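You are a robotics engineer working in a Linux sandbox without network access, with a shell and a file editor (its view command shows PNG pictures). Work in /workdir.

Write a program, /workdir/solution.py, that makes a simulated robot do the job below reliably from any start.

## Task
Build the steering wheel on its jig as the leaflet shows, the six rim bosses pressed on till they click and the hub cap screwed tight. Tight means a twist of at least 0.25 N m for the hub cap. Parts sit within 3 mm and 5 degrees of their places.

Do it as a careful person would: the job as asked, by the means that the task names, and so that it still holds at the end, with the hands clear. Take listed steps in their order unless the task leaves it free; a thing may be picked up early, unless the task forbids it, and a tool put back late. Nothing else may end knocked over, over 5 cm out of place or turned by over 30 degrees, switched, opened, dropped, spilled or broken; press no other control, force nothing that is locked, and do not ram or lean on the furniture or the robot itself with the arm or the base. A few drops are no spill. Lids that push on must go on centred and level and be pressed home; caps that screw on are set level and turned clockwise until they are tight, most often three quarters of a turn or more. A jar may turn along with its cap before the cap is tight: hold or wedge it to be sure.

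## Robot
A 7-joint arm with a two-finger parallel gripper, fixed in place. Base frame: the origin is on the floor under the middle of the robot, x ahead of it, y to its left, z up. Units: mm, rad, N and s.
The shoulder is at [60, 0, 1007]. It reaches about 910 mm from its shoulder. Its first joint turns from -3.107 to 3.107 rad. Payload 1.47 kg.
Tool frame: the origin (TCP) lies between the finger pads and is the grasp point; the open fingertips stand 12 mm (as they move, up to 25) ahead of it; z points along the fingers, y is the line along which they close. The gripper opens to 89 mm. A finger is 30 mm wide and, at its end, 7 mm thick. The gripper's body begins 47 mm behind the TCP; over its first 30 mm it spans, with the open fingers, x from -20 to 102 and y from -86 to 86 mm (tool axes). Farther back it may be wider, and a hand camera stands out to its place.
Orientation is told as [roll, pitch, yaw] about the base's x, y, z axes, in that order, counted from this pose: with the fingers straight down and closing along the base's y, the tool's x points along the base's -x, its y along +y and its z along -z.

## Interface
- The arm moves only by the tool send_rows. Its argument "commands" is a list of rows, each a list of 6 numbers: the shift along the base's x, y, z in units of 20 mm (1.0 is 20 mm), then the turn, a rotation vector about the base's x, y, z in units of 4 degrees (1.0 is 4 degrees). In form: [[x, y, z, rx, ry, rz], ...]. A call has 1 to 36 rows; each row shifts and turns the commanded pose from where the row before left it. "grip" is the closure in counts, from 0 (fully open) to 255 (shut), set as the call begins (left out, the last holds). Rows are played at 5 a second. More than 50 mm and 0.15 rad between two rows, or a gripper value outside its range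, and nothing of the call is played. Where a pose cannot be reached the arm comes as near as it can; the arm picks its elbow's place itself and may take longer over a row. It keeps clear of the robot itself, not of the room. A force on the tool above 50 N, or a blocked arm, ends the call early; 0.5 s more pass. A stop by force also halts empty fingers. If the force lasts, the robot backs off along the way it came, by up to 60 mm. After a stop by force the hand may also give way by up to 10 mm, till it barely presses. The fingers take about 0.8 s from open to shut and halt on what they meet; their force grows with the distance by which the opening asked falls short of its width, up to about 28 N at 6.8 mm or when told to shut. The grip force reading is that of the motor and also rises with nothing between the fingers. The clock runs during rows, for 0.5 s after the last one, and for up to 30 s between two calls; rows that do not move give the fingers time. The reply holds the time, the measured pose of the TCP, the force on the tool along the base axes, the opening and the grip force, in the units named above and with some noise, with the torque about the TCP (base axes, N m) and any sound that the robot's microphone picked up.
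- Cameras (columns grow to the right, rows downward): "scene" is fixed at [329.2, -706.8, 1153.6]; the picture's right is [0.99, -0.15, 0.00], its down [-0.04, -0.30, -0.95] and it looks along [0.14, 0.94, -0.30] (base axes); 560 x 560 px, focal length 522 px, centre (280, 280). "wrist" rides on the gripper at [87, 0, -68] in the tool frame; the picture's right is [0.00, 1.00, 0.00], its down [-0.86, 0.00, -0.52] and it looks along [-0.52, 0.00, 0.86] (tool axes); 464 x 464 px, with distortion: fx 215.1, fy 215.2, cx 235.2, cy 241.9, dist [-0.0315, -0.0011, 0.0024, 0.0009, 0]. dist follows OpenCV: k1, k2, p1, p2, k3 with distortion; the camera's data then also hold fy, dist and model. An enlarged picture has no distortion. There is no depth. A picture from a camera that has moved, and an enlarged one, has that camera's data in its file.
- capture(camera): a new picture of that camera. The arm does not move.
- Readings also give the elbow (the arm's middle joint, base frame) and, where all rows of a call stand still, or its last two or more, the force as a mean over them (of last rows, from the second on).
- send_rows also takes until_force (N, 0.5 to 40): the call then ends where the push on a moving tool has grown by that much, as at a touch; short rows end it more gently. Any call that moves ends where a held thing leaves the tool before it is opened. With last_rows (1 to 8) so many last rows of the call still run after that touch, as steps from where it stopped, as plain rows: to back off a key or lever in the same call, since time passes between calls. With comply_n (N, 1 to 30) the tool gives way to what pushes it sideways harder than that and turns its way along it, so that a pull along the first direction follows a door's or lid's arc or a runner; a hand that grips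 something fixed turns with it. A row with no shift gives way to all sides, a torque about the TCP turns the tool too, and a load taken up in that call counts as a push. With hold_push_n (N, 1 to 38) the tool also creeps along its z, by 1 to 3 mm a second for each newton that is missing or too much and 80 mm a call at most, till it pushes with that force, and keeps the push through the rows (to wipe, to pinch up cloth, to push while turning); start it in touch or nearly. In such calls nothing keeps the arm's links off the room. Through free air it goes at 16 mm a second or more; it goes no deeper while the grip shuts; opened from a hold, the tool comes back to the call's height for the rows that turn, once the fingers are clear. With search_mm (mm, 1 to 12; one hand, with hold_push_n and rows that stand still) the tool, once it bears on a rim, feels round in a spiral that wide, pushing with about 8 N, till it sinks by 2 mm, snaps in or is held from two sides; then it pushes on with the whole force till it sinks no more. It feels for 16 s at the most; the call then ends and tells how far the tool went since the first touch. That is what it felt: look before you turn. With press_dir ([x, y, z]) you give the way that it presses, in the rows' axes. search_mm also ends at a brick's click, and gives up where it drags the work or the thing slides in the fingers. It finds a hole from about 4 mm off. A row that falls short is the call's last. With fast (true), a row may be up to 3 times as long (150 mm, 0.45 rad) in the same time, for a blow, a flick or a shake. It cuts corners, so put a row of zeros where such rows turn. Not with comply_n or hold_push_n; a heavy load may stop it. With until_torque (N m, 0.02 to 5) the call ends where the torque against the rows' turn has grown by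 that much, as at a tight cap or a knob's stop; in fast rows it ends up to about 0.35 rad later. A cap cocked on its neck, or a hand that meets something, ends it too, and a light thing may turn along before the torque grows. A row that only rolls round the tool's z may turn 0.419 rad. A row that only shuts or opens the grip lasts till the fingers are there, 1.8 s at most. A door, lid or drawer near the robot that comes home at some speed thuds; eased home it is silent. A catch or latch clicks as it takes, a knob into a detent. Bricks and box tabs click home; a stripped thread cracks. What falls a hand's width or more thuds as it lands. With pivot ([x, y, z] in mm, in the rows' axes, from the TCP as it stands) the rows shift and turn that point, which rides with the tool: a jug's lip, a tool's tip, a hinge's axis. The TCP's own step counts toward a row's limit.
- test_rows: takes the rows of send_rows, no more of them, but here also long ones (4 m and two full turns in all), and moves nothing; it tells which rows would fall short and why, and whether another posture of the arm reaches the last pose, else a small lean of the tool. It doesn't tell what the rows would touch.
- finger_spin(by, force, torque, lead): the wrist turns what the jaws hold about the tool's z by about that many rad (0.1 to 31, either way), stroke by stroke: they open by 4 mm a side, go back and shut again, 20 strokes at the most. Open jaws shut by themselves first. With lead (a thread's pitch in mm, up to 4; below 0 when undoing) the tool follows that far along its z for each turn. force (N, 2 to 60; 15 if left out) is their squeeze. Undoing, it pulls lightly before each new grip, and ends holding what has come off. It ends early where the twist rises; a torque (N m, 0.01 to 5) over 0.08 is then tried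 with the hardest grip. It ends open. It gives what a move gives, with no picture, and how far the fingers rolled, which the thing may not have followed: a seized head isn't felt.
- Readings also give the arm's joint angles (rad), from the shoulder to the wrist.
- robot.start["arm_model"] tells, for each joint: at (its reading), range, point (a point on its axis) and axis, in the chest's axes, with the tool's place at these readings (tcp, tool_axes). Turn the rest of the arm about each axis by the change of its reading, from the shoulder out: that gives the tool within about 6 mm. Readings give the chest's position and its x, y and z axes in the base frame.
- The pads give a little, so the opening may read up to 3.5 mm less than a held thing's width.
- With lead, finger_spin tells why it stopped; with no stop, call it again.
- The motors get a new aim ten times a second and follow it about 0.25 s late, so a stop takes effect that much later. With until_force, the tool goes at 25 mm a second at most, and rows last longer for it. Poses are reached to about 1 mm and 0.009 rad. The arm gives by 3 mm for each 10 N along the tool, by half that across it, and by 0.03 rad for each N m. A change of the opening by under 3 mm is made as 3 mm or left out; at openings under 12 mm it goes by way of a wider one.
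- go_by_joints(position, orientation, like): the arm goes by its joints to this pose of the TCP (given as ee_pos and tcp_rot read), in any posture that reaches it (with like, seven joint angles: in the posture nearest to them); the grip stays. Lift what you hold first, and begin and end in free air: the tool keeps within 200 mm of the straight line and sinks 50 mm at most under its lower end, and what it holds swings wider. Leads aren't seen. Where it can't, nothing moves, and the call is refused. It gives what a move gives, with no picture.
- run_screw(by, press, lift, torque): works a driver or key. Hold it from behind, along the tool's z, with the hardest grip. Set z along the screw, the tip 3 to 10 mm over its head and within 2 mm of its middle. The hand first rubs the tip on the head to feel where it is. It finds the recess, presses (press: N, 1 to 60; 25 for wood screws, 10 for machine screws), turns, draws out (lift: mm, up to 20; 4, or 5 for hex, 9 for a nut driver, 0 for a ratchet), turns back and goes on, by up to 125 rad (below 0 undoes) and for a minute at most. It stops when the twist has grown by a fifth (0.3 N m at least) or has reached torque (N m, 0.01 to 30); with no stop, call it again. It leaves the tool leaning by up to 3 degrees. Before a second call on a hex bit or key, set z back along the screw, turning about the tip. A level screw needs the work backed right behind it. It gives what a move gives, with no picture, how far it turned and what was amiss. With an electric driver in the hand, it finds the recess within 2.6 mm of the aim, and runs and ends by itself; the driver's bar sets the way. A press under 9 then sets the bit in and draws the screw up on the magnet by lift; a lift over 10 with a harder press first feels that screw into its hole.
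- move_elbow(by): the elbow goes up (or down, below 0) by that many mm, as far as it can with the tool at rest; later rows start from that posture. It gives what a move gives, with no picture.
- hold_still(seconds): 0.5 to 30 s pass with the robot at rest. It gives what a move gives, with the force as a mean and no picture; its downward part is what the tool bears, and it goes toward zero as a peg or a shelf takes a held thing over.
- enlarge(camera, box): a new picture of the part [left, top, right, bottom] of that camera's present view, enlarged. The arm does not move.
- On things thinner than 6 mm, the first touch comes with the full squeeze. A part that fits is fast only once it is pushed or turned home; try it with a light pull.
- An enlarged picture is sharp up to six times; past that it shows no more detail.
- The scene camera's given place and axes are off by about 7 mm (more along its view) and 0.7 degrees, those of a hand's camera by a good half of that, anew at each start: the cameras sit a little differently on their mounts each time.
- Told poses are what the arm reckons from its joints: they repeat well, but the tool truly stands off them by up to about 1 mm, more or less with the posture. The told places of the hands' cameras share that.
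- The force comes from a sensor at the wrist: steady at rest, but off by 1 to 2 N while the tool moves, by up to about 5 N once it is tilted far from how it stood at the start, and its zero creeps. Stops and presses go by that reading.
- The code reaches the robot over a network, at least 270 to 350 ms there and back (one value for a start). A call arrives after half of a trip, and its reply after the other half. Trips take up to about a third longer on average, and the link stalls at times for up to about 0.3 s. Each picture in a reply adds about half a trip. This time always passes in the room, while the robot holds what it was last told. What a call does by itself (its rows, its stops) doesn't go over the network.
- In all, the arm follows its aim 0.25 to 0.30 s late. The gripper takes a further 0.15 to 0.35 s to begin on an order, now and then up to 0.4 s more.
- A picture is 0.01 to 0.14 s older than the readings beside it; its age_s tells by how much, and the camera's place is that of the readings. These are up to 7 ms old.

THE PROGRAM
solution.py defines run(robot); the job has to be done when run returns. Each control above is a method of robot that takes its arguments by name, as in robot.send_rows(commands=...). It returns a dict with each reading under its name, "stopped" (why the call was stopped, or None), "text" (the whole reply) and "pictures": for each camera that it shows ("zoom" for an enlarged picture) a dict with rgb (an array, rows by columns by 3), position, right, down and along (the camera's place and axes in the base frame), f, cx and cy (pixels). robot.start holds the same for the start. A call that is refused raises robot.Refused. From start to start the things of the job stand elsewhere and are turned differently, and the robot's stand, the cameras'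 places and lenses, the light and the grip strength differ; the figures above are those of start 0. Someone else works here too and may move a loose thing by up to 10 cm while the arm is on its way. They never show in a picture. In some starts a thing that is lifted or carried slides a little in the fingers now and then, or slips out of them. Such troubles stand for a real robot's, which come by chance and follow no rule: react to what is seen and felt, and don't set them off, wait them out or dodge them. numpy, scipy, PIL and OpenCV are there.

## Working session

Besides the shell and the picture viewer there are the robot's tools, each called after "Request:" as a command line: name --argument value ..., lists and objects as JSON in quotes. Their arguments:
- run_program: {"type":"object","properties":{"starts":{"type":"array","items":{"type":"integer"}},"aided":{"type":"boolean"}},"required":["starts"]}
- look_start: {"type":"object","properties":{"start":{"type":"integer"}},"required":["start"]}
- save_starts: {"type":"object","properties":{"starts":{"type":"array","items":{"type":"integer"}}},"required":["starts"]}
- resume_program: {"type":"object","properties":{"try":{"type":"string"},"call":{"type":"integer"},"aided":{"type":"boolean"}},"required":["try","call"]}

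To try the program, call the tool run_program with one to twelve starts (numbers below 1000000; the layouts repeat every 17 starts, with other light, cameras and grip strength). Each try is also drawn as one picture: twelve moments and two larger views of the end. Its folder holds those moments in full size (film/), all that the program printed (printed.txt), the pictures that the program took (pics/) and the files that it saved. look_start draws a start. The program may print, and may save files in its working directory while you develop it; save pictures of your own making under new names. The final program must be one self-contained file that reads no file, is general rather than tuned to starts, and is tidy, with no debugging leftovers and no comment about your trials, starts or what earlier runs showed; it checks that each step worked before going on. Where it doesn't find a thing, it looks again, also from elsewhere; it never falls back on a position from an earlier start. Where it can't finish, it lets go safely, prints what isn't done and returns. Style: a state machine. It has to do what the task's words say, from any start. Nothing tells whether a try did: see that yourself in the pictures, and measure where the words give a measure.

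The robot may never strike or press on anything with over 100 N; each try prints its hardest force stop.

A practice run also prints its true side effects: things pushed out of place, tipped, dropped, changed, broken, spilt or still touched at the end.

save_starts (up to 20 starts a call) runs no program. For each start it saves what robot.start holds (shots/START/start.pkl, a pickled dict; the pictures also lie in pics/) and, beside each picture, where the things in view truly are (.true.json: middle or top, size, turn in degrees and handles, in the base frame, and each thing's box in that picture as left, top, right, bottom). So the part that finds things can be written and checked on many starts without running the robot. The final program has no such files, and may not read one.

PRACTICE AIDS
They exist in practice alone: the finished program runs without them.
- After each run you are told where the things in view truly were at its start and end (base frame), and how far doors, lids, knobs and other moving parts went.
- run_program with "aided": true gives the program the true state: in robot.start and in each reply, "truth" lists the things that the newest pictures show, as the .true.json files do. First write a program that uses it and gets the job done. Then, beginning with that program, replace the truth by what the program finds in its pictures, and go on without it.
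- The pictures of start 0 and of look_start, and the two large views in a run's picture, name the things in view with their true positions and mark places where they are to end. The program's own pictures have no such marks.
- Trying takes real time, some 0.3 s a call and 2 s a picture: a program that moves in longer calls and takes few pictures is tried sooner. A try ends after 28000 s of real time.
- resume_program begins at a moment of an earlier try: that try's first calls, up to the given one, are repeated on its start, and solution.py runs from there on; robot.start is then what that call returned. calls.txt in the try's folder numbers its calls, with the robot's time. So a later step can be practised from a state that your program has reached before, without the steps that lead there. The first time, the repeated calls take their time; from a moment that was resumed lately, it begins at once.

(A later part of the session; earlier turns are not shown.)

```bash
cd /workdir/dev; cat build.sh; cat p0_head.py p1_shape.py p2_models.py
```

```text
#!/bin/bash
# usage: build.sh [final | extra files]
cd /workdir/dev
cat p0_head.py p1_shape.py p2_models.py p3_view.py p4_kinds.py p5_arm.py p6_plan.py p7_machine.py > /tmp/sol.py
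if [ "$1" != final ]; then cat p9_debug.py "$@" >> /tmp/sol.py; fi
python -c "import ast;ast.parse(open('/tmp/sol.py').read())" && cp /tmp/sol.py /workdir/solution.py && wc -l /workdir/solution.py
"""Builds the ship's steering wheel on its jig: spokes, rim segments, rim bosses, hub cap.

Every thing is described by a small 3D model whose edges are fitted to the hand camera's pictures.
A state machine takes one part at a time from the bench to its seat and checks each step.
Units are mm, rad, N and s; poses are 4 x 4 matrices in the base frame.
"""
from contextlib import suppress
from dataclasses import dataclass, field
from enum import Enum, auto
from functools import cached_property, lru_cache
from itertools import islice, product

import cv2
import numpy as np
from scipy.optimize import differential_evolution
from scipy.spatial import ConvexHull
from scipy.spatial.transform import Rotation

PI = np.pi
SIXTH = PI / 3
X, Y, Z = np.eye(3)

BENCH_GUESS = 740.0     # a workbench's height, for the first look only; it is then felt
PLATE_TOP = 12.0        # the jig's plate over the bench
SHOULDER = np.array([60.0, 0.0, 1007.0])


# ---------------------------------------------------------------- poses

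def pose(place=(0, 0, 0), turn=(0, 0, 0)):
    """The pose with this place and this rotation vector."""
    result = np.eye(4)
    result[:3, :3] = Rotation.from_rotvec(np.array(turn, float)).as_matrix()
    result[:3, 3] = place
    return result


def yawed(angle):
    return pose(turn=Z * angle)


def shifted(frame, shift):
    """The frame moved along the base's axes."""
    return pose(shift) @ frame


def turned_about(point, turn):
    return pose(point, turn) @ pose(-point)


def inverse(frame):
    result = np.eye(4)
    result[:3, :3] = frame[:3, :3].T
    result[:3, 3] = -frame[:3, :3].T @ frame[:3, 3]
    return result


def apply(frame, points):
    return np.asarray(points, float) @ frame[:3, :3].T + frame[:3, 3]


def turn_between(start, end):
    """The rotation vector, in base axes, that turns one frame into the other."""
    return Rotation.from_matrix(end[:3, :3] @ start[:3, :3].T).as_rotvec()


def heading(frame, axis=0):
    return np.arctan2(frame[1, axis], frame[0, axis])


def lean(frame):
    """The angle between the frame's z and the vertical line."""
    return np.arccos(min(1.0, abs(frame[2, 2])))


def off_upright(frame):
    return np.arccos(np.clip(frame[2, 2], -1, 1))


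def wrap(angle, period=2 * PI):
    return (angle + period / 2) % period - period / 2


def unit(vectors):
    return vectors / np.maximum(np.linalg.norm(vectors, axis=-1, keepdims=True), 1e-9)


def length(vector):
    return float(np.linalg.norm(vector))


def best_within(merit, limits):
    """The values, each within its limit of zero, that have the most merit."""
    bounds = [(-limit, limit) for limit in limits]
    return differential_evolution(lambda x: -merit(x), bounds, seed=0, maxiter=25, popsize=10, polish=False).x


def padded(points, margin):
    """The points, each also moved by the margin to four sides."""
    return np.vstack([points + margin * way for way in (X, -X, Y, -Y)])
# ---------------------------------------------------------------- models

class Shape:
    """A rigid thing: points along its edges, its turned surfaces, and convex solids that fill it."""

    PLANES = 16

    def __init__(self, step=2.0):
        self.step = step
        self.edges = np.zeros((0, 6))
        self.turned = np.zeros((0, 8))
        self.planes = np.zeros((0, self.PLANES, 4))
        self.spheres = np.zeros((0, 4))
        self.corners = []

    def count(self, distance):
        return max(1, int(round(distance / self.step)))

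    def line(self, *points):
        for start, end in zip(np.array(points[:-1], float), np.array(points[1:], float)):
            n = self.count(length(end - start))
            along = start + np.outer((np.arange(n) + 0.5) / n, end - start)
            self.edges = np.vstack([self.edges, np.c_[along, np.tile(unit(end - start), (n, 1))]])

    def arc(self, centre, radius, start=0.0, end=2 * PI):
        n = max(self.count(radius * (end - start)), int(2.5 * (end - start)))
        angle = start + (np.arange(n) + 0.5) / n * (end - start)
        outward = np.c_[np.cos(angle), np.sin(angle), np.zeros(n)]
        self.edges = np.vstack([self.edges, np.c_[centre + radius * outward, np.cross(Z, outward)]])

    def solid(self, corners):
        corners = np.array(corners, float)
        planes = ConvexHull(corners).equations
        planes = planes[np.unique(np.round(planes, 3) + 0.0, axis=0, return_index=True)[1]]
        middle = corners.mean(0)
        self.planes = np.vstack([self.planes, np.resize(planes, (1, self.PLANES, 4))])
        self.spheres = np.vstack([self.spheres, [*middle, np.linalg.norm(corners - middle, axis=1).max()]])
        self.corners.append(corners)

    def prism(self, outline, bottom, top, edges=True):
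        self.solid([(x, y, z) for x, y in outline for z in (bottom, top)])
        if edges:
            for z in (bottom, top):
                self.line(*[(x, y, z) for x, y in [*outline, outline[0]]])
            for x, y in outline:
                self.line((x, y, bottom), (x, y, top))

    def box(self, xs, ys, zs, edges=True):
        self.prism([(xs[0], ys[0]), (xs[1], ys[0]), (xs[1], ys[1]), (xs[0], ys[1])], *zs, edges)

    def lathe(self, origin, axis, profile, edges=True):
        """A turned body; the profile lists (distance along the axis, radius)."""
        angle = np.arange(14) * 2 * PI / 14
        circle = np.outer(np.cos(angle), Y) + np.outer(np.sin(angle), np.cross(axis, Y))
        for (t0, r0), (t1, r1) in zip(profile[:-1], profile[1:]):
            self.solid(np.vstack([origin + axis * t0 + circle * r0, origin + axis * t1 + circle * r1]))
            if edges:
                n = self.count(t1 - t0)
                part = (np.arange(n) + 0.5) / n
                rows = np.c_[origin + np.outer(t0 + part * (t1 - t0), axis), np.tile(axis, (n, 1)),
                             r0 + part * (r1 - r0), np.full(n, (r1 - r0) / (t1 - t0))]
                self.turned = np.vstack([self.turned, rows])

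    def peg(self, place, radius, bottom, top):
        """An upright pin with a tapered tip."""
        origin = np.array([*place, 0.0])
        self.lathe(origin, Z, [(bottom, radius), (top - 1.8, radius), (top, 1.8)])
        self.arc(origin + Z * bottom, radius)
        self.arc(origin + Z * top, 1.8)

    def add(self, other, frame):
        """Takes over another shape, placed at this frame."""
        rotation = frame[:3, :3].T
        edges, turned = other.edges.copy(), other.turned.copy()
        planes, spheres = other.planes.copy(), other.spheres.copy()
        for rows in (edges, turned):
            rows[:, :3], rows[:, 3:6] = apply(frame, rows[:, :3]), rows[:, 3:6] @ rotation
        planes[..., :3] = planes[..., :3] @ rotation
        planes[..., 3] -= planes[..., :3] @ frame[:3, 3]
        spheres[:, :3] = apply(frame, spheres[:, :3])
        self.edges, self.turned = np.vstack([self.edges, edges]), np.vstack([self.turned, turned])
        self.planes, self.spheres = np.vstack([self.planes, planes]), np.vstack([self.spheres, spheres])
        self.corners += [apply(frame, corners) for corners in other.corners]

    def outline(self, eye):
        """Edge points and their directions as seen from the eye, and which of them exist from there."""
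        centre, axis, radius, slope = self.turned[:, :3], self.turned[:, 3:6], self.turned[:, 6:7], self.turned[:, 7:]
        height = ((eye - centre) * axis).sum(1, keepdims=True)
        across = eye - centre - height * axis
        cos = (radius + slope * height) / np.maximum(np.linalg.norm(across, axis=1, keepdims=True), 1e-6)
        sin = np.sqrt(np.clip(1 - cos ** 2, 0, 1))
        points, tangents = [self.edges[:, :3]], [self.edges[:, 3:]]
        for side in (1, -1):
            outward = cos * unit(across) + side * sin * np.cross(axis, unit(across))
            points.append(centre + radius * outward)
            tangents.append(unit(axis + slope * outward))
        exists = np.r_[np.ones(len(self.edges), bool), np.tile(abs(cos[:, 0]) < 0.95, 2)]
        return np.vstack(points), np.vstack(tangents), exists

    def hides(self, points, eye, grow):
        """Which points have this shape, grown by so many mm, between them and the eye."""
        rays = eye - points
        offset = self.spheres[None, :, :3] - points[:, None]
        along = np.maximum(np.einsum("nsk,nk->ns", offset, unit(rays)), 0)
        point, solid = np.nonzero((offset ** 2).sum(2) - along ** 2 < (self.spheres[:, 3] + 2 * max(grow, 0)) ** 2)
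        planes = self.planes[solid]
        outside = np.einsum("mpk,mk->mp", planes[..., :3], points[point]) + planes[..., 3] - grow
        rate = np.einsum("mpk,mk->mp", planes[..., :3], rays[point])
        cross = -outside / np.where(abs(rate) < 1e-9, 1e-9, rate)
        enter = np.where(rate <= -1e-9, cross, 0).max(1, initial=0)
        leave = np.where(rate > -1e-9, cross, 1).min(1, initial=1)
        hidden = np.zeros(len(points), bool)
        hidden[point[enter < leave]] = True
        return hidden

    def clearances(self, points, enough=30.0):
        """How far, at least, each of the points lies outside the shape."""
        apart = np.linalg.norm(points[:, None] - self.spheres[:, :3], axis=2) - self.spheres[:, 3]
        point, solid = np.nonzero(apart < enough)
        planes = self.planes[solid]
        outside = np.einsum("mpk,mk->mp", planes[..., :3], points[point]) + planes[..., 3]
        apart[point, solid] = np.maximum(outside.max(1), apart[point, solid])
        return apart.min(1, initial=enough)

    @cached_property
    def skin(self):
        """Points all over the finished shape."""
        centre, axis, radius = self.turned[:, :3], self.turned[:, 3:6], self.turned[:, 6:7]
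        rings = [centre + radius * (np.cos(a) * Y + np.sin(a) * np.cross(axis, Y)) for a in np.arange(12) * PI / 6]
        return np.vstack([self.edges[:, :3], *rings, *self.corners])

    @cached_property
    def hull(self):
        corners = np.vstack(self.corners)
        return corners[ConvexHull(corners).vertices]


def polar(radius, angle):
    return radius * np.cos(angle), radius * np.sin(angle)


def ring(radius, height, count, start=0.0):
    return [(*polar(radius, start + 2 * PI * k / count), height) for k in range(count)]




def spoke_shape():
    """x runs from the wheel's centre along the spoke; z is 0 under it."""
    shape = Shape()
    shape.box((19.9, 47.4), (-9, 9), (0.3, 19.7))
    shape.arc((33, 0, 20), 4.1)
    shape.arc((33, 0, 0), 4.1)
    shape.box((94, 121.7), (-7, 7), (7.8, 19.5))
    for side in (1, -1):
        ends = []
        for radius in (94.2, 121.9):
            angles = sorted(side * np.arcsin(y / radius) for y in (7, 24.9))
            shape.arc(Z * 0.3, radius, *angles)
            shape.arc(Z * 7.8, radius, *angles)
            ends.append((np.sqrt(radius ** 2 - 24.9 ** 2), side * 24.9))
        shape.line((*ends[0], 0.3), (*ends[1], 0.3), (*ends[1], 7.8), (*ends[0], 7.8), (*ends[0], 0.3))
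        shape.prism([(94.2, 0), (121.9, 0), ends[1], ends[0]], 0, 7.8, edges=False)
        shape.peg((106.9, side * 16.45), 2.95, 7.8, 18.1)
    shape.peg((108, 0), 3, 20, 26)
    axis = Z * 10.1
    shape.lathe(axis, X, [(48, 7), (51, 8), (54, 5.9)], edges=False)
    shape.lathe(axis, X, [(54, 5.9), (58, 7.4), (62, 8), (66, 8.2), (72, 7.85), (78, 7), (85, 5.6)])
    shape.lathe(axis, X, [(85, 5.6), (88, 7), (94, 6)], edges=False)
    shape.lathe(axis, X, [(122, 5.8), (136, 5.7), (143, 7.4), (150, 8.7), (158, 9.1), (164, 8.3), (169, 5.8), (172, 2.5)])
    return shape


def segment_shape():
    """The origin is the wheel's centre, and x runs through the segment's middle."""
    shape = Shape()

    def half_angles(gap, inset=0):
        return {radius: SIXTH / 2 - np.arcsin((gap + inset) / radius) for radius in (94 + inset, 122 - inset)}

    upper, lower = half_angles(7.6), half_angles(25.9)
    for halves, z in ((half_angles(7.6, 1), 20), (upper, 19), (upper, 9), (lower, 1.2)):
        for radius, half in halves.items():
            shape.arc(Z * z, radius, -half, half)
        for side in (1, -1):
            shape.line(*[(*polar(radius, side * half), z) for radius, half in halves.items()])
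    cuts = np.linspace(-1, 1, 7)
    for halves, bottom, top in ((upper, 8.5, 19.5), (lower, 0.5, 8.5)):
        for pair in zip(cuts[:-1], cuts[1:]):
            corners = [polar(radius, cut * half) for radius, half in halves.items() for cut in pair]
            shape.prism(corners, bottom, top, edges=False)
        for corner in [polar(radius, side * half) for radius, half in halves.items() for side in (1, -1)]:
            shape.line((*corner, bottom + 0.5), (*corner, top - 0.5))
    for side in (1, -1):
        shape.arc((*polar(108, side * 0.3713), 20), 4.55)
        shape.arc((*polar(108, side * 0.3713), 19), 3.6)
    return shape


def boss_shape():
    shape = Shape(step=1.5)
    shape.lathe(Z * 0, Z, [(0, 13.5), (7.8, 13.5), (10.3, 11.5), (12, 4)])
    for z, radius in ((0, 4.0), (0, 13.5), (7.8, 13.5), (10.3, 11.5)):
        shape.arc(Z * z, radius)
    return shape


def cap_shape():
    shape = Shape()
    shape.lathe(Z * 0, Z, [(0, 46.3), (2.15, 46.3)], edges=False)
    shape.arc(Z * 0, 46.3)
    shape.arc(Z * 2.15, 45.8)
    shape.prism([polar(18, k * SIXTH) for k in range(6)], 3.7, 15.1)
    shape.line(*[(*polar(16.8, k * SIXTH), 16.15) for k in range(7)])
    shape.arc(Z * 16.15, 13.9)
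    shape.lathe(Z * 0, Z, [(17, 13.9), (20, 12.6), (23, 9.5), (25.7, 4)])
    return shape


def hub_shape():
    """The hub as it sits on the jig, with its slots, its pegs and its thread."""
    shape, sector = Shape(step=3.0), Shape(step=2.5)
    shape.lathe(Z * 0, Z, [(PLATE_TOP, 47.1), (17.6, 47.1)], edges=False)
    shape.arc(Z * PLATE_TOP, 47.1)
    shape.prism([polar(20.1, (k + 0.5) * SIXTH) for k in range(6)], 17.6, 30.9, edges=False)
    shape.lathe(Z * 0, Z, [(30.9, 15), (37.5, 15)])
    shape.arc(Z * 37.5, 15)
    shape.lathe(Z * 0, Z, [(37.5, 5.8), (49.9, 5.8), (50.9, 4.9)])
    shape.arc(Z * 50.9, 4.9)
    sector.line((43.55, -10.5, 30.9), (17.4, -10.5, 30.9), (17.4, 10.5, 30.9), (43.55, 10.5, 30.9))
    slot = np.arcsin(10.5 / 44.8)
    sector.arc(Z * 30.9, 44.8, slot, SIXTH - slot)
    wedge = [polar(21, SIXTH / 2)] + [polar(44.8, angle) for angle in (slot, SIXTH / 2, SIXTH - slot)]
    sector.prism(wedge, 17.6, 30.9, edges=False)
    sector.peg((33, 0), 2.9, 17.6, 28.9)
    for k in range(6):
        shape.add(sector, yawed(k * SIXTH))
    return shape


def jig_shape():
    """The plate with its pads, its posts and the hub; the origin is on the bench, and x runs along a spoke's seat."""
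    shape, sector = Shape(step=3.0), Shape(step=2.5)
    shape.lathe(Z * 0, Z, [(0, 141), (PLATE_TOP, 141)], edges=False)
    shape.arc(Z * PLATE_TOP, 141)
    shape.add(HUB, np.eye(4))
    sector.box((98, 118.1), (-18.1, 18.1), (PLATE_TOP, 17.6))
    for side in (1, -1):
        sector.box((126.7, 135.6), (side * 6.8, side * 15), (PLATE_TOP, 27.9))
        sector.box((127.7, 134.6), (side * 7.8, side * 14), (PLATE_TOP, 30.4), edges=False)
    sector.arc((*polar(72.05, SIXTH / 2), PLATE_TOP + 0.2), 3.7)
    for k in range(6):
        shape.add(sector, yawed(k * SIXTH))
    return shape


def on_leaflet(left, up):
    """A point of the leaflet's face; the origin is the middle of its foot, and x runs toward its back."""
    return up * np.sin(0.53), left, up * np.cos(0.53)


def leaflet_shape():
    """The leaning leaflet with the room behind it, where its stand is."""
    shape = Shape(step=8.0)
    face = [on_leaflet(left, up) for left, up in ((216, 0), (216, 305), (-216, 305), (-216, 0))]
    shape.line(*face, face[0])
    shape.solid(face + [(200, left, 0) for left in (216, -216)])
    return shape


def fingertip(opening):
    """How far the fingertips stand ahead of the TCP."""
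    return np.sqrt(55 ** 2 - (opening / 2 - 8.93) ** 2) - 30.04


@lru_cache(maxsize=None)
def hand_shape(opening):
    """The gripper in the tool frame, for an opening in whole mm."""
    shape, tip, half = Shape(step=6.0), fingertip(opening), opening / 2
    for side in (1, -1):
        shape.box((-15, 15), (side * half, side * (half + 6.5)), (tip - 38, tip))
        shape.box((-7.8, 7.8), (side * (half + 6.5), side * (half + 13)), (tip - 38, tip - 7))
    shape.step = 25.0
    for side in (1, -1):
        knuckle = [(x, side * y) for x, y in ((-15, half), (15, half), (19, half + 34), (-19, half + 34))]
        shape.prism(knuckle, tip - 56, tip - 38)
        shape.box((-20, 20), (side * half, side * (half + 42)), (-77, tip - 56))
    shape.box((-38, 38), (-62, 62), (-190, -62))
    return shape


@lru_cache(maxsize=None)
def hand_points(opening):
    """Points on the gripper, its camera, the box on its back and the wrist."""
    fittings = Shape(step=20.0)
    fittings.box((55, 104), (-30, 30), (-105, -47))
    fittings.box((-80, -38), (-30, 30), (-175, -115))
    fittings.step = 60.0
    fittings.box((-50, 50), (-50, 50), (-310, -190))
    return np.vstack([hand_shape(opening).skin, fittings.skin])


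HUB = hub_shape()
JIG, LEAFLET = jig_shape(), leaflet_shape()
```

```bash
cd /workdir/dev; cat p3_view.py p4_kinds.py
```

```text
# ---------------------------------------------------------------- pictures and fitting

class View:
    """A picture with its camera; 'told' is the camera's pose as the robot reckons it."""

    def __init__(self, picture):
        axes = Rotation.from_matrix(np.array([picture[k] for k in ("right", "down", "along")], float).T)
        self.told = pose(picture["position"], axes.as_rotvec())
        self.focal = float(picture["f"])
        self.centre = np.array([picture["cx"], picture["cy"]], float) - 0.5
        self.rgb = np.asarray(picture["rgb"])[..., :3]
        self.smooth = cv2.GaussianBlur(self.rgb.astype(np.float32), (0, 0), 0.9)
        self.camera, self.tool, self.hand = self.told, None, None

    def pixels(self, seen):
        """The pixels of points given in the camera's frame."""
        return seen[..., :2] / np.maximum(seen[..., 2:], 1.0) * self.focal + self.centre

    def project(self, points):
        return self.pixels(apply(inverse(self.camera), points))

    def inside(self, pixels, margin=0):
        return ((pixels >= margin) & (pixels <= np.array(self.rgb.shape[1::-1]) - 1 - margin)).all(-1)

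    def on_level(self, pixels, height):
        """Where the rays through these pixels meet a level plane."""
        pixels = np.atleast_2d(pixels)
        rays = np.c_[(pixels - self.centre) / self.focal, np.ones(len(pixels))] @ self.camera[:3, :3].T
        return self.camera[:3, 3] + rays * ((height - self.camera[2, 3]) / np.minimum(rays[:, 2:], -1e-3))

    def colours(self, pixels):
        flat = pixels.reshape(len(pixels), -1, 2).astype(np.float32)
        found = cv2.remap(self.smooth, flat[..., 0], flat[..., 1], cv2.INTER_LINEAR, borderMode=cv2.BORDER_REPLICATE)
        return found.reshape(*pixels.shape[:-1], 3)

    @cached_property
    def classes(self):
        """How much each pixel looks like each material, from 0 to 1. The grey bench sets the white."""
        level = np.log(self.smooth + 6)
        tint = level[..., ::2] - level[..., 1:2]
        light = np.percentile(level[..., 1], 80)
        bright = tint[(level[..., 1] >= light - 0.15) & (abs(tint).max(2) < 0.2)]
        white = np.zeros(2)
        for width in (0.3, 0.08, 0.08, 0.08):
            near = bright[np.linalg.norm(bright - white, axis=1) < width]
            white = np.median(near, axis=0) if len(near) else white
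        red, blue = np.moveaxis(tint - white, 2, 0)
        margins = {"wood": ((red + 0.75 * blue) / 0.08, (red - 0.08) / 0.1),
                   "brass": ((-0.5 * blue - red - 0.02) / 0.05, (-blue - 0.15) / 0.1),
                   "bronze": ((-0.62 * blue - red) / 0.05, (-blue - 0.45) / 0.15),
                   "green": ((-red - 0.2 * blue - 0.02) / 0.06, (0.06 - blue) / 0.06, (blue + 0.3) / 0.1),
                   "tan": ((red - 0.05) / 0.05, (-blue - red) / 0.04),
                   "grey": ((0.16 - np.hypot(red, blue)) / 0.06, (level[..., 1] - light + 0.75) / 0.15)}
        return {name: np.clip(np.min(each, axis=0), 0, 1) for name, each in margins.items()}

    def values(self, chart, points):
        """What a chart over the picture's pixels holds for these points; 0 outside of it."""
        pixels = self.project(points)
        seen = self.inside(pixels)
        columns, rows = np.moveaxis((pixels * seen[..., None] + 0.5).astype(int), -1, 0)
        return chart[rows, columns] * seen

    def shows(self, material, points):
        return self.values(self.classes[material], points)

    def covered(self, things):
        """The pixels on or next to these things, each given as (shape, pose, ...)."""
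        mask = np.zeros(self.rgb.shape[:2], np.uint8)
        for shape, frame, *_ in things:
            into = inverse(self.camera) @ frame
            for seen in (apply(into, corners) for corners in shape.corners):
                if seen[:, 2].min() < 20:
                    seen = np.linspace(seen[:, None], seen[None], 12).reshape(-1, 3)
                    seen = seen[seen[:, 2] > 20]
                if len(seen):
                    cv2.fillConvexPoly(mask, cv2.convexHull(np.round(self.pixels(seen)).astype(np.int32)), 1)
        return cv2.dilate(mask, np.ones((5, 5))) > 0

    def contrast(self, pixels, normals, reach):
        """Edge strength at steps along each normal: (steps, strength, plain slope). Hue counts over shade."""
        steps = np.arange(-np.ceil(reach) - 1.5, np.ceil(reach) + 1.6, 0.5)
        line = pixels[:, None] + normals[:, None] * steps[:, None]
        side = normals[:, None, ::-1] * (1.5, -1.5)
        colour = (self.colours(line - side) + self.colours(line) + self.colours(line + side)) / 3
        change, level = colour[:, 4:] - colour[:, :-4], colour[:, 2:-2].mean(2, keepdims=True) + 14
        hue = unit(colour[:, 2:-2] + 4)
        shade = (change * hue).sum(2, keepdims=True)
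        slope = np.sqrt(((change - shade * hue) ** 2).sum(2) + 0.15 * shade[..., 0] ** 2)
        return steps[2:-2], slope / level[..., 0], np.linalg.norm(change, axis=2)


EDGE_STRENGTH = 0.035


@dataclass
class Sight:
    """One shape in one view. 'relation' gives its pose in the camera's frame for the fit's unknowns."""
    view: View
    shape: Shape
    relation: object
    covers: list = field(default_factory=list)
    weight: float = 1.0

    def trace(self, unknowns):
        """Chooses the edge points that can be seen; covers are (shape, pose in the base frame, margin)."""
        relation = self.relation(unknowns)
        eye = inverse(relation)[:3, 3]
        points, tangents, keep = self.shape.outline(eye)
        seen = apply(relation, points)
        keep &= (seen[:, 2] > 20) & self.view.inside(self.view.pixels(seen), 4)
        keep &= abs((unit(points - eye) * tangents).sum(1)) < 0.93
        keep[keep] = ~self.shape.hides(points[keep], eye, -0.25)
        for shape, frame, margin in self.covers:
            into = inverse(frame) @ self.view.camera
            keep[keep] = ~shape.hides(apply(into, seen[keep]), into[:3, 3], margin)
        self.kept, self.points, self.tangents = keep, points[keep], tangents[keep]

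    def place(self, unknowns):
        """Pixels, normals and pixels per mm of the traced points."""
        relation = self.relation(unknowns)
        seen = apply(relation, self.points)
        pixels = self.view.pixels(seen)
        along = unit(self.view.pixels(apply(relation, self.points + 0.1 * self.tangents)) - pixels)
        return pixels, along[:, ::-1] * (1, -1), self.view.focal / np.maximum(seen[:, 2], 1.0)

    def match(self, unknowns, reach):
        """Finds the picture's edge within so many mm of each traced point."""
        pixels, self.normals, self.scale = self.place(unknowns)
        self.found, self.trust = pixels, np.zeros(len(pixels))
        if not len(pixels):
            return
        span = np.clip(reach * self.scale, 2.0, 45.0)[:, None]
        steps, strength, slope = self.view.contrast(pixels, self.normals, span.max())
        peak = np.zeros(slope.shape, bool)
        peak[:, 1:-1] = (slope[:, 1:-1] >= slope[:, :-2]) & (slope[:, 1:-1] > slope[:, 2:])
        peak &= (abs(steps) <= span) & (strength > EDGE_STRENGTH)
        merit = peak * np.sqrt(np.minimum(strength, 0.4)) * np.exp(-0.7 * (steps / span) ** 2)
        rows, best = np.arange(len(pixels)), np.clip(merit.argmax(1), 1, len(steps) - 2)
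        before, at, after = (slope[rows, best + k] for k in (-1, 0, 1))
        offset = steps[best] + 0.25 * np.clip((before - after) / np.minimum(before - 2 * at + after, -1e-6), -1, 1)
        self.found = pixels + self.normals * offset[:, None]
        self.trust = (merit[rows, best] > 0) * np.minimum(strength[rows, best] / 0.12, 1.0)

    def misses(self, unknowns):
        """How far, in mm, each traced point lies off the edge that was found for it."""
        pixels = self.view.pixels(apply(self.relation(unknowns), self.points))
        return ((pixels - self.found) * self.normals).sum(1) / self.scale

    def support(self, unknowns):
        """The share of the traced points that lie on an edge of the picture."""
        near = abs(self.misses(unknowns)) < np.maximum(0.6, 1.0 / self.scale)
        return float((near & (self.trust > 0)).sum() / max(len(near), 20))


def fit(sights, spread, reaches, start=None):
    """Robust least squares over the sights' edges. 'spread' tells how far each unknown may lie from zero."""
    spread = np.array(spread, float)
    unknowns = np.zeros(len(spread)) if start is None else np.array(start, float)
    for reach in reaches:
        for sight in sights:
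            sight.trace(unknowns)
            sight.match(unknowns, reach)
        trust = np.concatenate([sight.trust * sight.weight for sight in sights])
        limit = np.concatenate([np.maximum(0.3 * reach, 0.5 / sight.scale) for sight in sights])

        def misses(values):
            return np.concatenate([sight.misses(values) for sight in sights])

        base = misses(unknowns)
        slopes = np.array([misses(unknowns + 1e-3 * row) - base for row in np.diag(spread)]).T * 1e3
        step = np.zeros(len(spread))
        for _ in range(6):
            weights = trust / (1 + ((base + slopes @ step) / limit) ** 2) ** 2
            normal = slopes.T @ (slopes * weights[:, None]) + np.eye(len(spread))
            step = -np.linalg.solve(normal, slopes.T @ (weights * base) + unknowns / spread)
        unknowns = unknowns + step * spread
    return unknowns


def refine(views, shape, frame, about, spread, reaches, covers):
    """Fits a shape's pose by shifts and turns in the frame 'about'; gives the pose and its support."""
    local = inverse(about) @ frame
    sights = [Sight(view, shape, lambda x, camera=inverse(view.camera) @ about: camera @ pose(x[:3], x[3:]) @ local,
                    [view.hand, *covers]) for view in views]
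    x = fit(sights, spread, reaches)
    return about @ pose(x[:3], x[3:]) @ local, np.average([sight.support(x) for sight in sights],
                                                          weights=[len(sight.points) + 20 for sight in sights])


@dataclass
class Pattern:
    """Where a thing shows which material: probes are (material, weight, points), and the first point is the anchor."""
    probes: list
    turns: np.ndarray
    cell: float = 4.0

    def spot(self, view, level, least=0.55):
        """The poses on a level plane at which the view shows this pattern, with their scores, the best first."""
        material, anchor = self.probes[0][0], np.array(self.probes[0][2][0], float)
        rows, columns = np.nonzero(view.classes[material] > 0.4)
        seeds = view.on_level(np.c_[columns, rows], level + anchor[2])
        seeds = seeds[np.linalg.norm((seeds - SHOULDER)[:, :2], axis=1) < 1000]
        seeds = seeds[np.unique(np.round(seeds / self.cell), axis=0, return_index=True)[1]]
        scores = np.zeros((len(self.turns), len(seeds)))
        for score, turn in zip(scores, self.turns):
            alive = np.arange(len(seeds))
            for index, (material, weight, points) in enumerate(self.probes):
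                spots = seeds[alive, None] + apply(yawed(turn), points - anchor)
                score[alive] += weight * view.shows(material, spots).mean(1)
                alive = alive[score[alive] + sum(max(w, 0) for _, w, _ in self.probes[index + 1:]) >= least]
        found = []
        while scores.size and scores.max() >= least and len(found) < 80:
            best = scores.max()
            turn, seed = np.unravel_index(scores.argmax(), scores.shape)
            change = wrap(self.turns - self.turns[turn])
            alike, near = abs(change) < 0.5, np.linalg.norm(seeds - seeds[seed], axis=1) < 6 * self.cell
            peak = np.maximum(scores[np.ix_(alike, near)] - best + 0.08, 0)
            place = np.average(seeds[near], 0, peak.sum(0))
            angle = self.turns[turn] + np.average(change[alike], 0, peak.sum(1))
            found.append((best, pose(place, Z * angle) @ pose(-anchor)))
            scores[np.ix_(abs(change) < 0.8, near)] = 0
        return found


def oval(left, up, width, height):
    return [on_leaflet(left + width * x, up + height * y) for x, y, _ in ring(1, 0, 12, 0.26)]


ALL_ROUND = np.radians(np.arange(0, 360, 5))
JIG_PATTERN = Pattern([
    ("green", 0.5, ring(108, 17, 6) + ring(109, 17, 6, 0.09) + ring(109, 17, 6, -0.09)),
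    ("tan", 0.5, ring(75, 12, 6, 0.3) + ring(125, 12, 6, SIXTH / 2)),
    ("tan", -0.5, ring(185, 6, 12))], ALL_ROUND, cell=6.0)
LEAFLET_PATTERN = Pattern([
    ("brass", 0.4, [on_leaflet(left + step, up) for left, up in ((27, 70), (156, 62), (-123, 60)) for step in (0, 9, -9)]),
    ("wood", 0.6, oval(24, 68, 51, 37) + oval(-124, 60, 39, 39)),
    ("wood", -0.6, oval(24, 68, 80, 62) + oval(-124, 60, 68, 66))], np.radians(np.arange(0, 360, 2)), cell=3.0)


# ---------------------------------------------------------------- the parts

@dataclass
class Site:
    """Where a part is gripped: the pads touch it up to 'rise' over this point, and the fingertips go 'depth' past that."""
    point: tuple
    angles: tuple
    width: float
    rise: float
    depth: float
    floor: float = 1.3
    cost: float = 0.0


@dataclass(eq=False)
class Kind:
    """A kind of part. It is fitted by its first site and 'entry' deep; 'doubts' are moves that change its looks little."""
    name: str
    material: str
    shape: Shape
    pattern: Pattern
    sites: list
    seats: list
    entry: float
    proud: float = 0.0
    round: bool = False
    doubts: tuple = ()

    @cached_property
    def middle(self):
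        return (self.shape.hull.min(0) + self.shape.hull.max(0)) / 2

    @cached_property
    def size(self):
        return float(np.linalg.norm(self.shape.hull - self.middle, axis=1).max())

    @cached_property
    def extent(self):
        return np.ptp(self.shape.hull, axis=0)

    @cached_property
    def probes(self):
        """Sixty points in the part, and sixty just round it."""
        points = self.middle + np.random.default_rng(0).uniform(-1, 1, (4000, 3)) * (self.extent / 2 + 7)
        apart = self.shape.clearances(points)
        around = ring(self.extent[0] / 2 + 4.5, 2, 60) if self is CAP else points[(apart > 2) & (apart < 7)][:60]
        return points[apart < 0][:60], np.array(around)


ACROSS, ALONG = (PI / 2, -PI / 2), (0.0, PI)
SPOKE = Kind(
    "spoke", "wood", spoke_shape(),
    Pattern([("wood", 0.65, [(x, 0, 12) for x in (98, 24, 42, 60, 68, 78, 90, 117, 130, 150, 160, 167)]),
             ("wood", 0.35, [(x, y, 8) for x in (99, 115) for y in (19, -19)]),
             ("wood", -1.0, [(x, y, 10) for x in (30, 55, 76, 138, 160) for y in (24, -24)]
              + [(4, 0, 10), (186, 0, 10), (107, 40, 4), (107, -40, 4)])], ALL_ROUND),
    [Site((68.5, 0, 10.1), ACROSS, 16.4, 0.0, 7.1), Site((33, 0, 10), ACROSS, 18.0, 6.0, 13.0, cost=0.3),
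     Site((155, 0, 10.1), ACROSS, 18.2, 0.0, 7.1, cost=3.0)],
    [pose(Z * 18, Z * k * SIXTH) for k in range(6)], entry=13.0,
    doubts=tuple(pose(X * shift) for shift in (4, -4)))
SEGMENT = Kind(
    "rim segment", "wood", segment_shape(),
    Pattern([("wood", 1.0, [(108, 0, 12)] + [(*polar(r, a), 12) for r in (100, 116) for a in (-0.4, -0.2, 0, 0.2, 0.4)]),
             ("wood", -1.0, [(*polar(r, a), 10) for r in (78, 138) for a in (-0.35, 0, 0.35)]
              + [(*polar(108, a), 12) for a in (-0.62, 0.62)])], ALL_ROUND),
    [Site((*polar(107.4, a), 10), (a, a + PI), 29.2, 6.0, 12.0, cost=4 * abs(a)) for a in (0.0, 0.18, -0.18, 0.34, -0.34)],
    [pose(Z * 18, Z * (k + 0.5) * SIXTH) for k in range(6)], entry=11.0,
    doubts=tuple(yawed(turn) for turn in (0.04, -0.04, 0.08, -0.08)))
BOSS = Kind(
    "rim boss", "brass", boss_shape(),
    Pattern([("brass", 1.0, [(0, 0, 7)] + ring(7, 7, 6)), ("brass", -1.0, ring(25, 5, 8))], np.zeros(1), cell=2.5),
    [Site((0, 0, 4), tuple(np.arange(24) * PI / 12), 27.0, 3.0, 5.5)],
    [pose((*polar(108, k * SIXTH), 38)) for k in range(6)], entry=6.0, proud=2.0, round=True,
    doubts=(turned_about(Z * 6, X * PI),))
CAP = Kind(
    "hub cap", "brass", cap_shape(),
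    Pattern([("brass", 0.2, [(0, 0, 18)] + ring(8, 18, 4)), ("tan", 0.8, ring(24, 3, 6) + ring(38, 2, 10)),
             ("tan", -0.8, ring(60, 2, 12))], np.zeros(1)),
    [Site((0, 0, 9.5), tuple((np.arange(6) + 0.5) * SIXTH), 31.2, 2.5, 6.5, floor=3.5)],
    [pose(Z * 38)], entry=13.0, proud=7.0, round=True, doubts=tuple(yawed(turn) for turn in (0.25, 0.5, -0.25)))
KINDS = (SPOKE, SEGMENT, BOSS, CAP)


@dataclass(eq=False)
class Part:
    kind: Kind
    pose: np.ndarray

    @property
    def middle(self):
        return apply(self.pose, self.kind.middle)

    @property
    def hull(self):
        return apply(self.pose, self.kind.shape.hull)

    def apart(self, frame, weights=(1, 1, 1)):
        """How far the part lies from that pose, at its worst point; a round part's spin doesn't count."""
        spin = heading(inverse(frame) @ self.pose) if self.kind.round else 0.0
        return np.linalg.norm((self.hull - apply(frame @ yawed(spin), self.kind.shape.hull)) * weights, axis=1).max()


LYING = (10, 10, 1e-3, 1e-5, 1e-5, 0.2)         # how freely a pose is fitted: shifts, then turns
ANYHOW = (5, 5, 5, 0.3, 0.3, 0.3)
IN_HAND = (4, 1.5, 4, 0.08, 0.15, 0.05)
IN_PLACE = (1.5, 1.5, 1e-3, 1e-5, 1e-5, 0.005)
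COARSE, FINE = (8, 5, 3, 2, 1.2, 0.8), (3, 2, 1.2, 0.8)
POOR_FIT, FAIR_FIT, GOOD_FIT, SURE_FIT = 0.45, 0.6, 0.78, 0.9


def locate(views, kind, guesses, about, spread, covers=()):
    """The part's pose that fits the views best, and its support. In doubt, the first guess and the right way up win."""
    def improved(best, frame, reaches):
        other = refine(views, kind.shape, frame, about, spread, reaches, covers)
        return other if other[1] + 0.08 * (other[0] - best[0])[2, 2] > best[1] + 0.02 else best

    best = refine(views, kind.shape, guesses[0], about, spread, FINE[1:], covers)
    for count, guess in enumerate(guesses):
        if best[1] < (GOOD_FIT if count else SURE_FIT):
            best = improved(best, guess, COARSE[1:] if count else COARSE)
    if 0.25 < best[1] < FAIR_FIT:
        best = improved(best, best[0], COARSE)
    for doubt in kind.doubts:
        if 0.35 < best[1] < SURE_FIT:
            best = improved(best, best[0] @ doubt, FINE)
    return best


def rough_poses(views, charts, kind, place, level):
    """Poses of a part that lies anyhow near this place, one for each way to rest and to point, the likeliest first.

    The charts tell, pixel by pixel, what speaks for the part. Random poses are bred toward those
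    that have much of it at points in the part and little at points just round it.
    """
    random, flock, kept = np.random.default_rng(0), 600, 30
    points, weights = np.vstack(kind.probes) - kind.middle, np.repeat([1, -0.7], 60) / 60
    found = []
    for roll, yaw in product((0, 0.4, -0.4) if kind is CAP else (0, PI, PI / 2, -PI / 2), np.arange(4) * PI / 2):
        rest = Rotation.from_rotvec(np.eye(3)[kind.extent.argmax()] * roll)
        scatter = np.array([10 + kind.size / 4, 10 + kind.size / 4, 12, 0.25, 0.25, 0.6])
        poses = np.tile([*place, 0, 0, yaw], (flock, 1))
        for scale in (1, *0.4 * 0.8 ** np.arange(13)):
            poses += random.normal(size=poses.shape) * scatter * scale
            turns = Rotation.from_euler("xyz", poses[:, 3:]) * rest
            spots = points @ turns.inv().as_matrix() + poses[:, None, :3]
            scores = np.mean([view.values(chart, spots) @ weights for view, chart in zip(views, charts)], 0)
            scores -= 0.05 * np.maximum(level - spots[:, :60, 2].min(1), 0) + 0.1 * (poses[:, 3:5] ** 2).sum(1)
            order = np.argsort(-scores)
            poses = np.repeat(poses[order[:kept]], flock // kept, 0)
        found.append((scores.max(), pose(poses[0, :3], turns[order[0]].as_rotvec()) @ pose(-kind.middle)))
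    frames = [frame for _, frame in sorted(found, key=lambda pair: -pair[0])]
    if kind is BOSS:
        frames += [pose(apply(frames[0], kind.middle), (*polar(tilt, way), 0)) @ pose(-kind.middle)
                   for tilt, way in product(np.arange(5) * PI / 4, np.arange(8) * PI / 4)]
    return [frame for count, frame in enumerate(frames) if all(Part(kind, frame).apart(other) > 3 for other in frames[:count])]
```

```bash
cd /workdir/dev; cat p5_arm.py
```

```text
# ---------------------------------------------------------------- the arm

ZERO_ORIENTATION = np.diag([-1.0, 1.0, -1.0, 1.0])
POINTING_DOWN = np.diag([1.0, -1.0, -1.0, 1.0])
FULLY_OPEN = 89
STILL = [0.0] * 6


class Setback(Exception):
    """A step didn't work out as it should."""


def reachable(tool, slack=0.0):
    """Whether the arm is long enough for this pose, with its wrist off its column and off the ends of its range."""
    x, y, z = -apply(inverse(tool), SHOULDER)
    return (np.hypot(z - 247, np.hypot(x, y) - 76) < 640 + slack and abs(np.arctan2(y, x)) < 2.8 + slack / 40
            and radius_of(apply(tool, -Z * 247)) > 200 - slack)


def from_station(azimuth, radius, height, twist=0.0, roll=0.0, pitch=0.0):
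    """A tool pose in terms of the arm: with no twist the camera is on the outside; pitch points the fingers outward."""
    place = SHOULDER * (1, 1, 0) + (*polar(radius, azimuth), height)
    return pose(place, Z * azimuth) @ pose(turn=(roll, -pitch, 0)) @ yawed(twist) @ POINTING_DOWN


def azimuth_of(point):
    return np.arctan2(point[1] - SHOULDER[1], point[0] - SHOULDER[0])


def radius_of(point):
    return length(point[:2] - SHOULDER[:2])


def station_of(tool):
    azimuth = azimuth_of(tool[:3, 3])
    frame = yawed(-azimuth) @ tool @ POINTING_DOWN
    swing = unit(np.cross(Z, frame[:3, 2])) * off_upright(frame)
    twist = heading(pose(turn=-swing) @ frame)
    return np.array([azimuth, radius_of(tool[:3, 3]), tool[2, 3], twist, swing[0], -swing[1]])


def pointing_down(place, twist):
    return from_station(azimuth_of(place), radius_of(place), place[2], twist)


class Arm:
    """The robot's controls, with the commanded pose and the hand camera's calibration kept track of."""

    def __init__(self, robot):
        self.robot = robot
        self.read(robot.start)
        self.aim = self.tool
        self.lens = View(robot.start["pictures"]["wrist"])
        self.mount = inverse(self.tool) @ self.lens.told
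        self.correction = np.eye(4)
        self.heard, self.asked, self.cramped = "", FULLY_OPEN, False

    def read(self, reply):
        turn = Rotation.from_euler("xyz", reply["tcp_rot"]).as_rotvec()
        self.tool = pose(reply["ee_pos"], turn) @ ZERO_ORIENTATION
        self.opening = float(reply["opening"])
        self.joints = reply["joint angles"]
        self.force = np.array(reply["wrist_force"], float)

    @property
    def squeezing(self):
        return self.opening > self.asked + 5

    @property
    def askew(self):
        """Whether the elbow has wandered off to one side or the wrist has flipped."""
        aside = self.joints[0] - azimuth_of(apply(self.tool, -Z * 247))
        return abs(aside) > 1.2 or abs(self.joints[4]) > 1.8 or self.joints[5] < 0

    def call(self, name, **arguments):
        try:
            reply = getattr(self.robot, name)(**arguments)
        except self.robot.Refused as refusal:
            raise Setback(f"{name} was refused: {refusal}") from refusal
        if "ee_pos" in reply:
            self.read(reply)
        self.heard += str(reply.get("heard", ""))
        return reply

    def rows_through(self, targets, pace):
        rows, here = [], self.aim
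        for target in targets:
            shift, turn = target[:3, 3] - here[:3, 3], turn_between(here, target)
            count = int(max(length(shift) / pace, length(turn) / 0.14)) + 1
            rows += [[float(value) / count for value in (*shift / 20, *np.degrees(turn) / 4)]] * count
            here = target
        return rows

    def play(self, rows, end, opening=None, **options):
        """Plays rows that lead to the pose 'end' and gives the last reply."""
        if opening is not None:
            self.asked = opening
            options["grip"] = int(np.clip(round((89.3 - opening) / 0.351), 0, 255))
        for first in range(0, len(rows), 36):
            reply = self.call("send_rows", commands=rows[first:first + 36], **options)
            if reply["stopped"]:
                break
        self.aim = self.tool if reply["stopped"] else end
        return reply

    def move(self, *targets, opening=None, pace=46.0, **options):
        """A move through free air; what it misses its end by is partly made up for in the next one."""
        reply = self.play(self.rows_through(targets, pace), targets[-1], opening, **options)
        if reply["stopped"] or length((self.tool - self.aim)[:3, 3]) > 4:
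            self.aim, self.cramped = self.tool, not reply["stopped"]
            raise Setback(f"a move fell short: {reply['stopped'] or 'out of reach'}")
        self.aim = shifted(self.aim, 0.4 * (self.tool - self.aim)[:3, 3])

    def back_off(self, shift):
        """A short way out of trouble; the next move starts from wherever it ends."""
        end = shifted(self.aim, shift)
        self.play(self.rows_through([end], 12.0) + [STILL], end)
        self.aim = self.tool

    def feel(self, target, force, pace=4.0):
        """A move that ends at a touch; gives the reply."""
        start, way = self.aim, unit((target - self.aim)[:3, 3])
        reply = self.play(self.rows_through([target], pace), target, until_force=force)
        if reply["stopped"]:
            self.aim = shifted(start, way * (way @ (self.tool - start)[:3, 3]))
        return reply

    def push_down(self, limit, done):
        """From a touch on, pushes ever harder and gives way to the sides, till it is done or the force is at its limit."""
        zero = self.force
        for _ in range(16):
            force = self.force - zero
            if done() or force[2] > limit - 1.5 or length(force) > limit + 2:
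                break
            depth = min(3.5, (limit - force[2]) / 2.8)
            target = shifted(self.aim, (*force[:2] / 6, -depth))
            self.play(self.rows_through([target], 2.0) + [STILL], target)

    def grip(self, opening):
        self.play([STILL], self.aim, opening)

    def swing_to(self, tool):
        """Goes by the joints into the posture with the elbow up."""
        azimuth, _, _, twist, _, _ = station_of(tool)
        orientation = Rotation.from_matrix((tool @ ZERO_ORIENTATION)[:3, :3]).as_euler("xyz")
        self.call("go_by_joints", position=tool[:3, 3].tolist(), orientation=orientation.tolist(),
                  like=[float(azimuth), 0.0, 0.0, 1.9, 0.0, 1.2, float(-twist)])
        self.aim, self.cramped = self.tool, False

    def look(self, points=None):
        """A picture from the hand's camera, enlarged to show these points, or else all of its view."""
        size = min(self.lens.rgb.shape[:2])
        box = [0, 0, size, size]
        if points is not None:
            self.lens.camera = self.tool @ self.mount @ self.correction
            pixels = np.clip(self.lens.project(points), 0, size)
            side = int(np.clip(1.1 * np.ptp(pixels, axis=0).max() + 16, size / 6 + 1, size))
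            left, top = np.clip((pixels.min(0) + pixels.max(0) - side) / 2, 0, size - side).astype(int).tolist()
            box = [left, top, left + side, top + side]
        view = View(self.call("enlarge", camera="wrist", box=box)["pictures"]["zoom"])
        self.mount[:3, 3] += 0.25 * (inverse(self.tool) @ view.told - self.mount)[:3, 3]
        self.tool = view.told @ inverse(self.mount)
        view.camera, view.tool = view.told @ self.correction, self.tool
        view.hand = (hand_shape(round(self.opening)), self.tool, 1.5)
        return view
```

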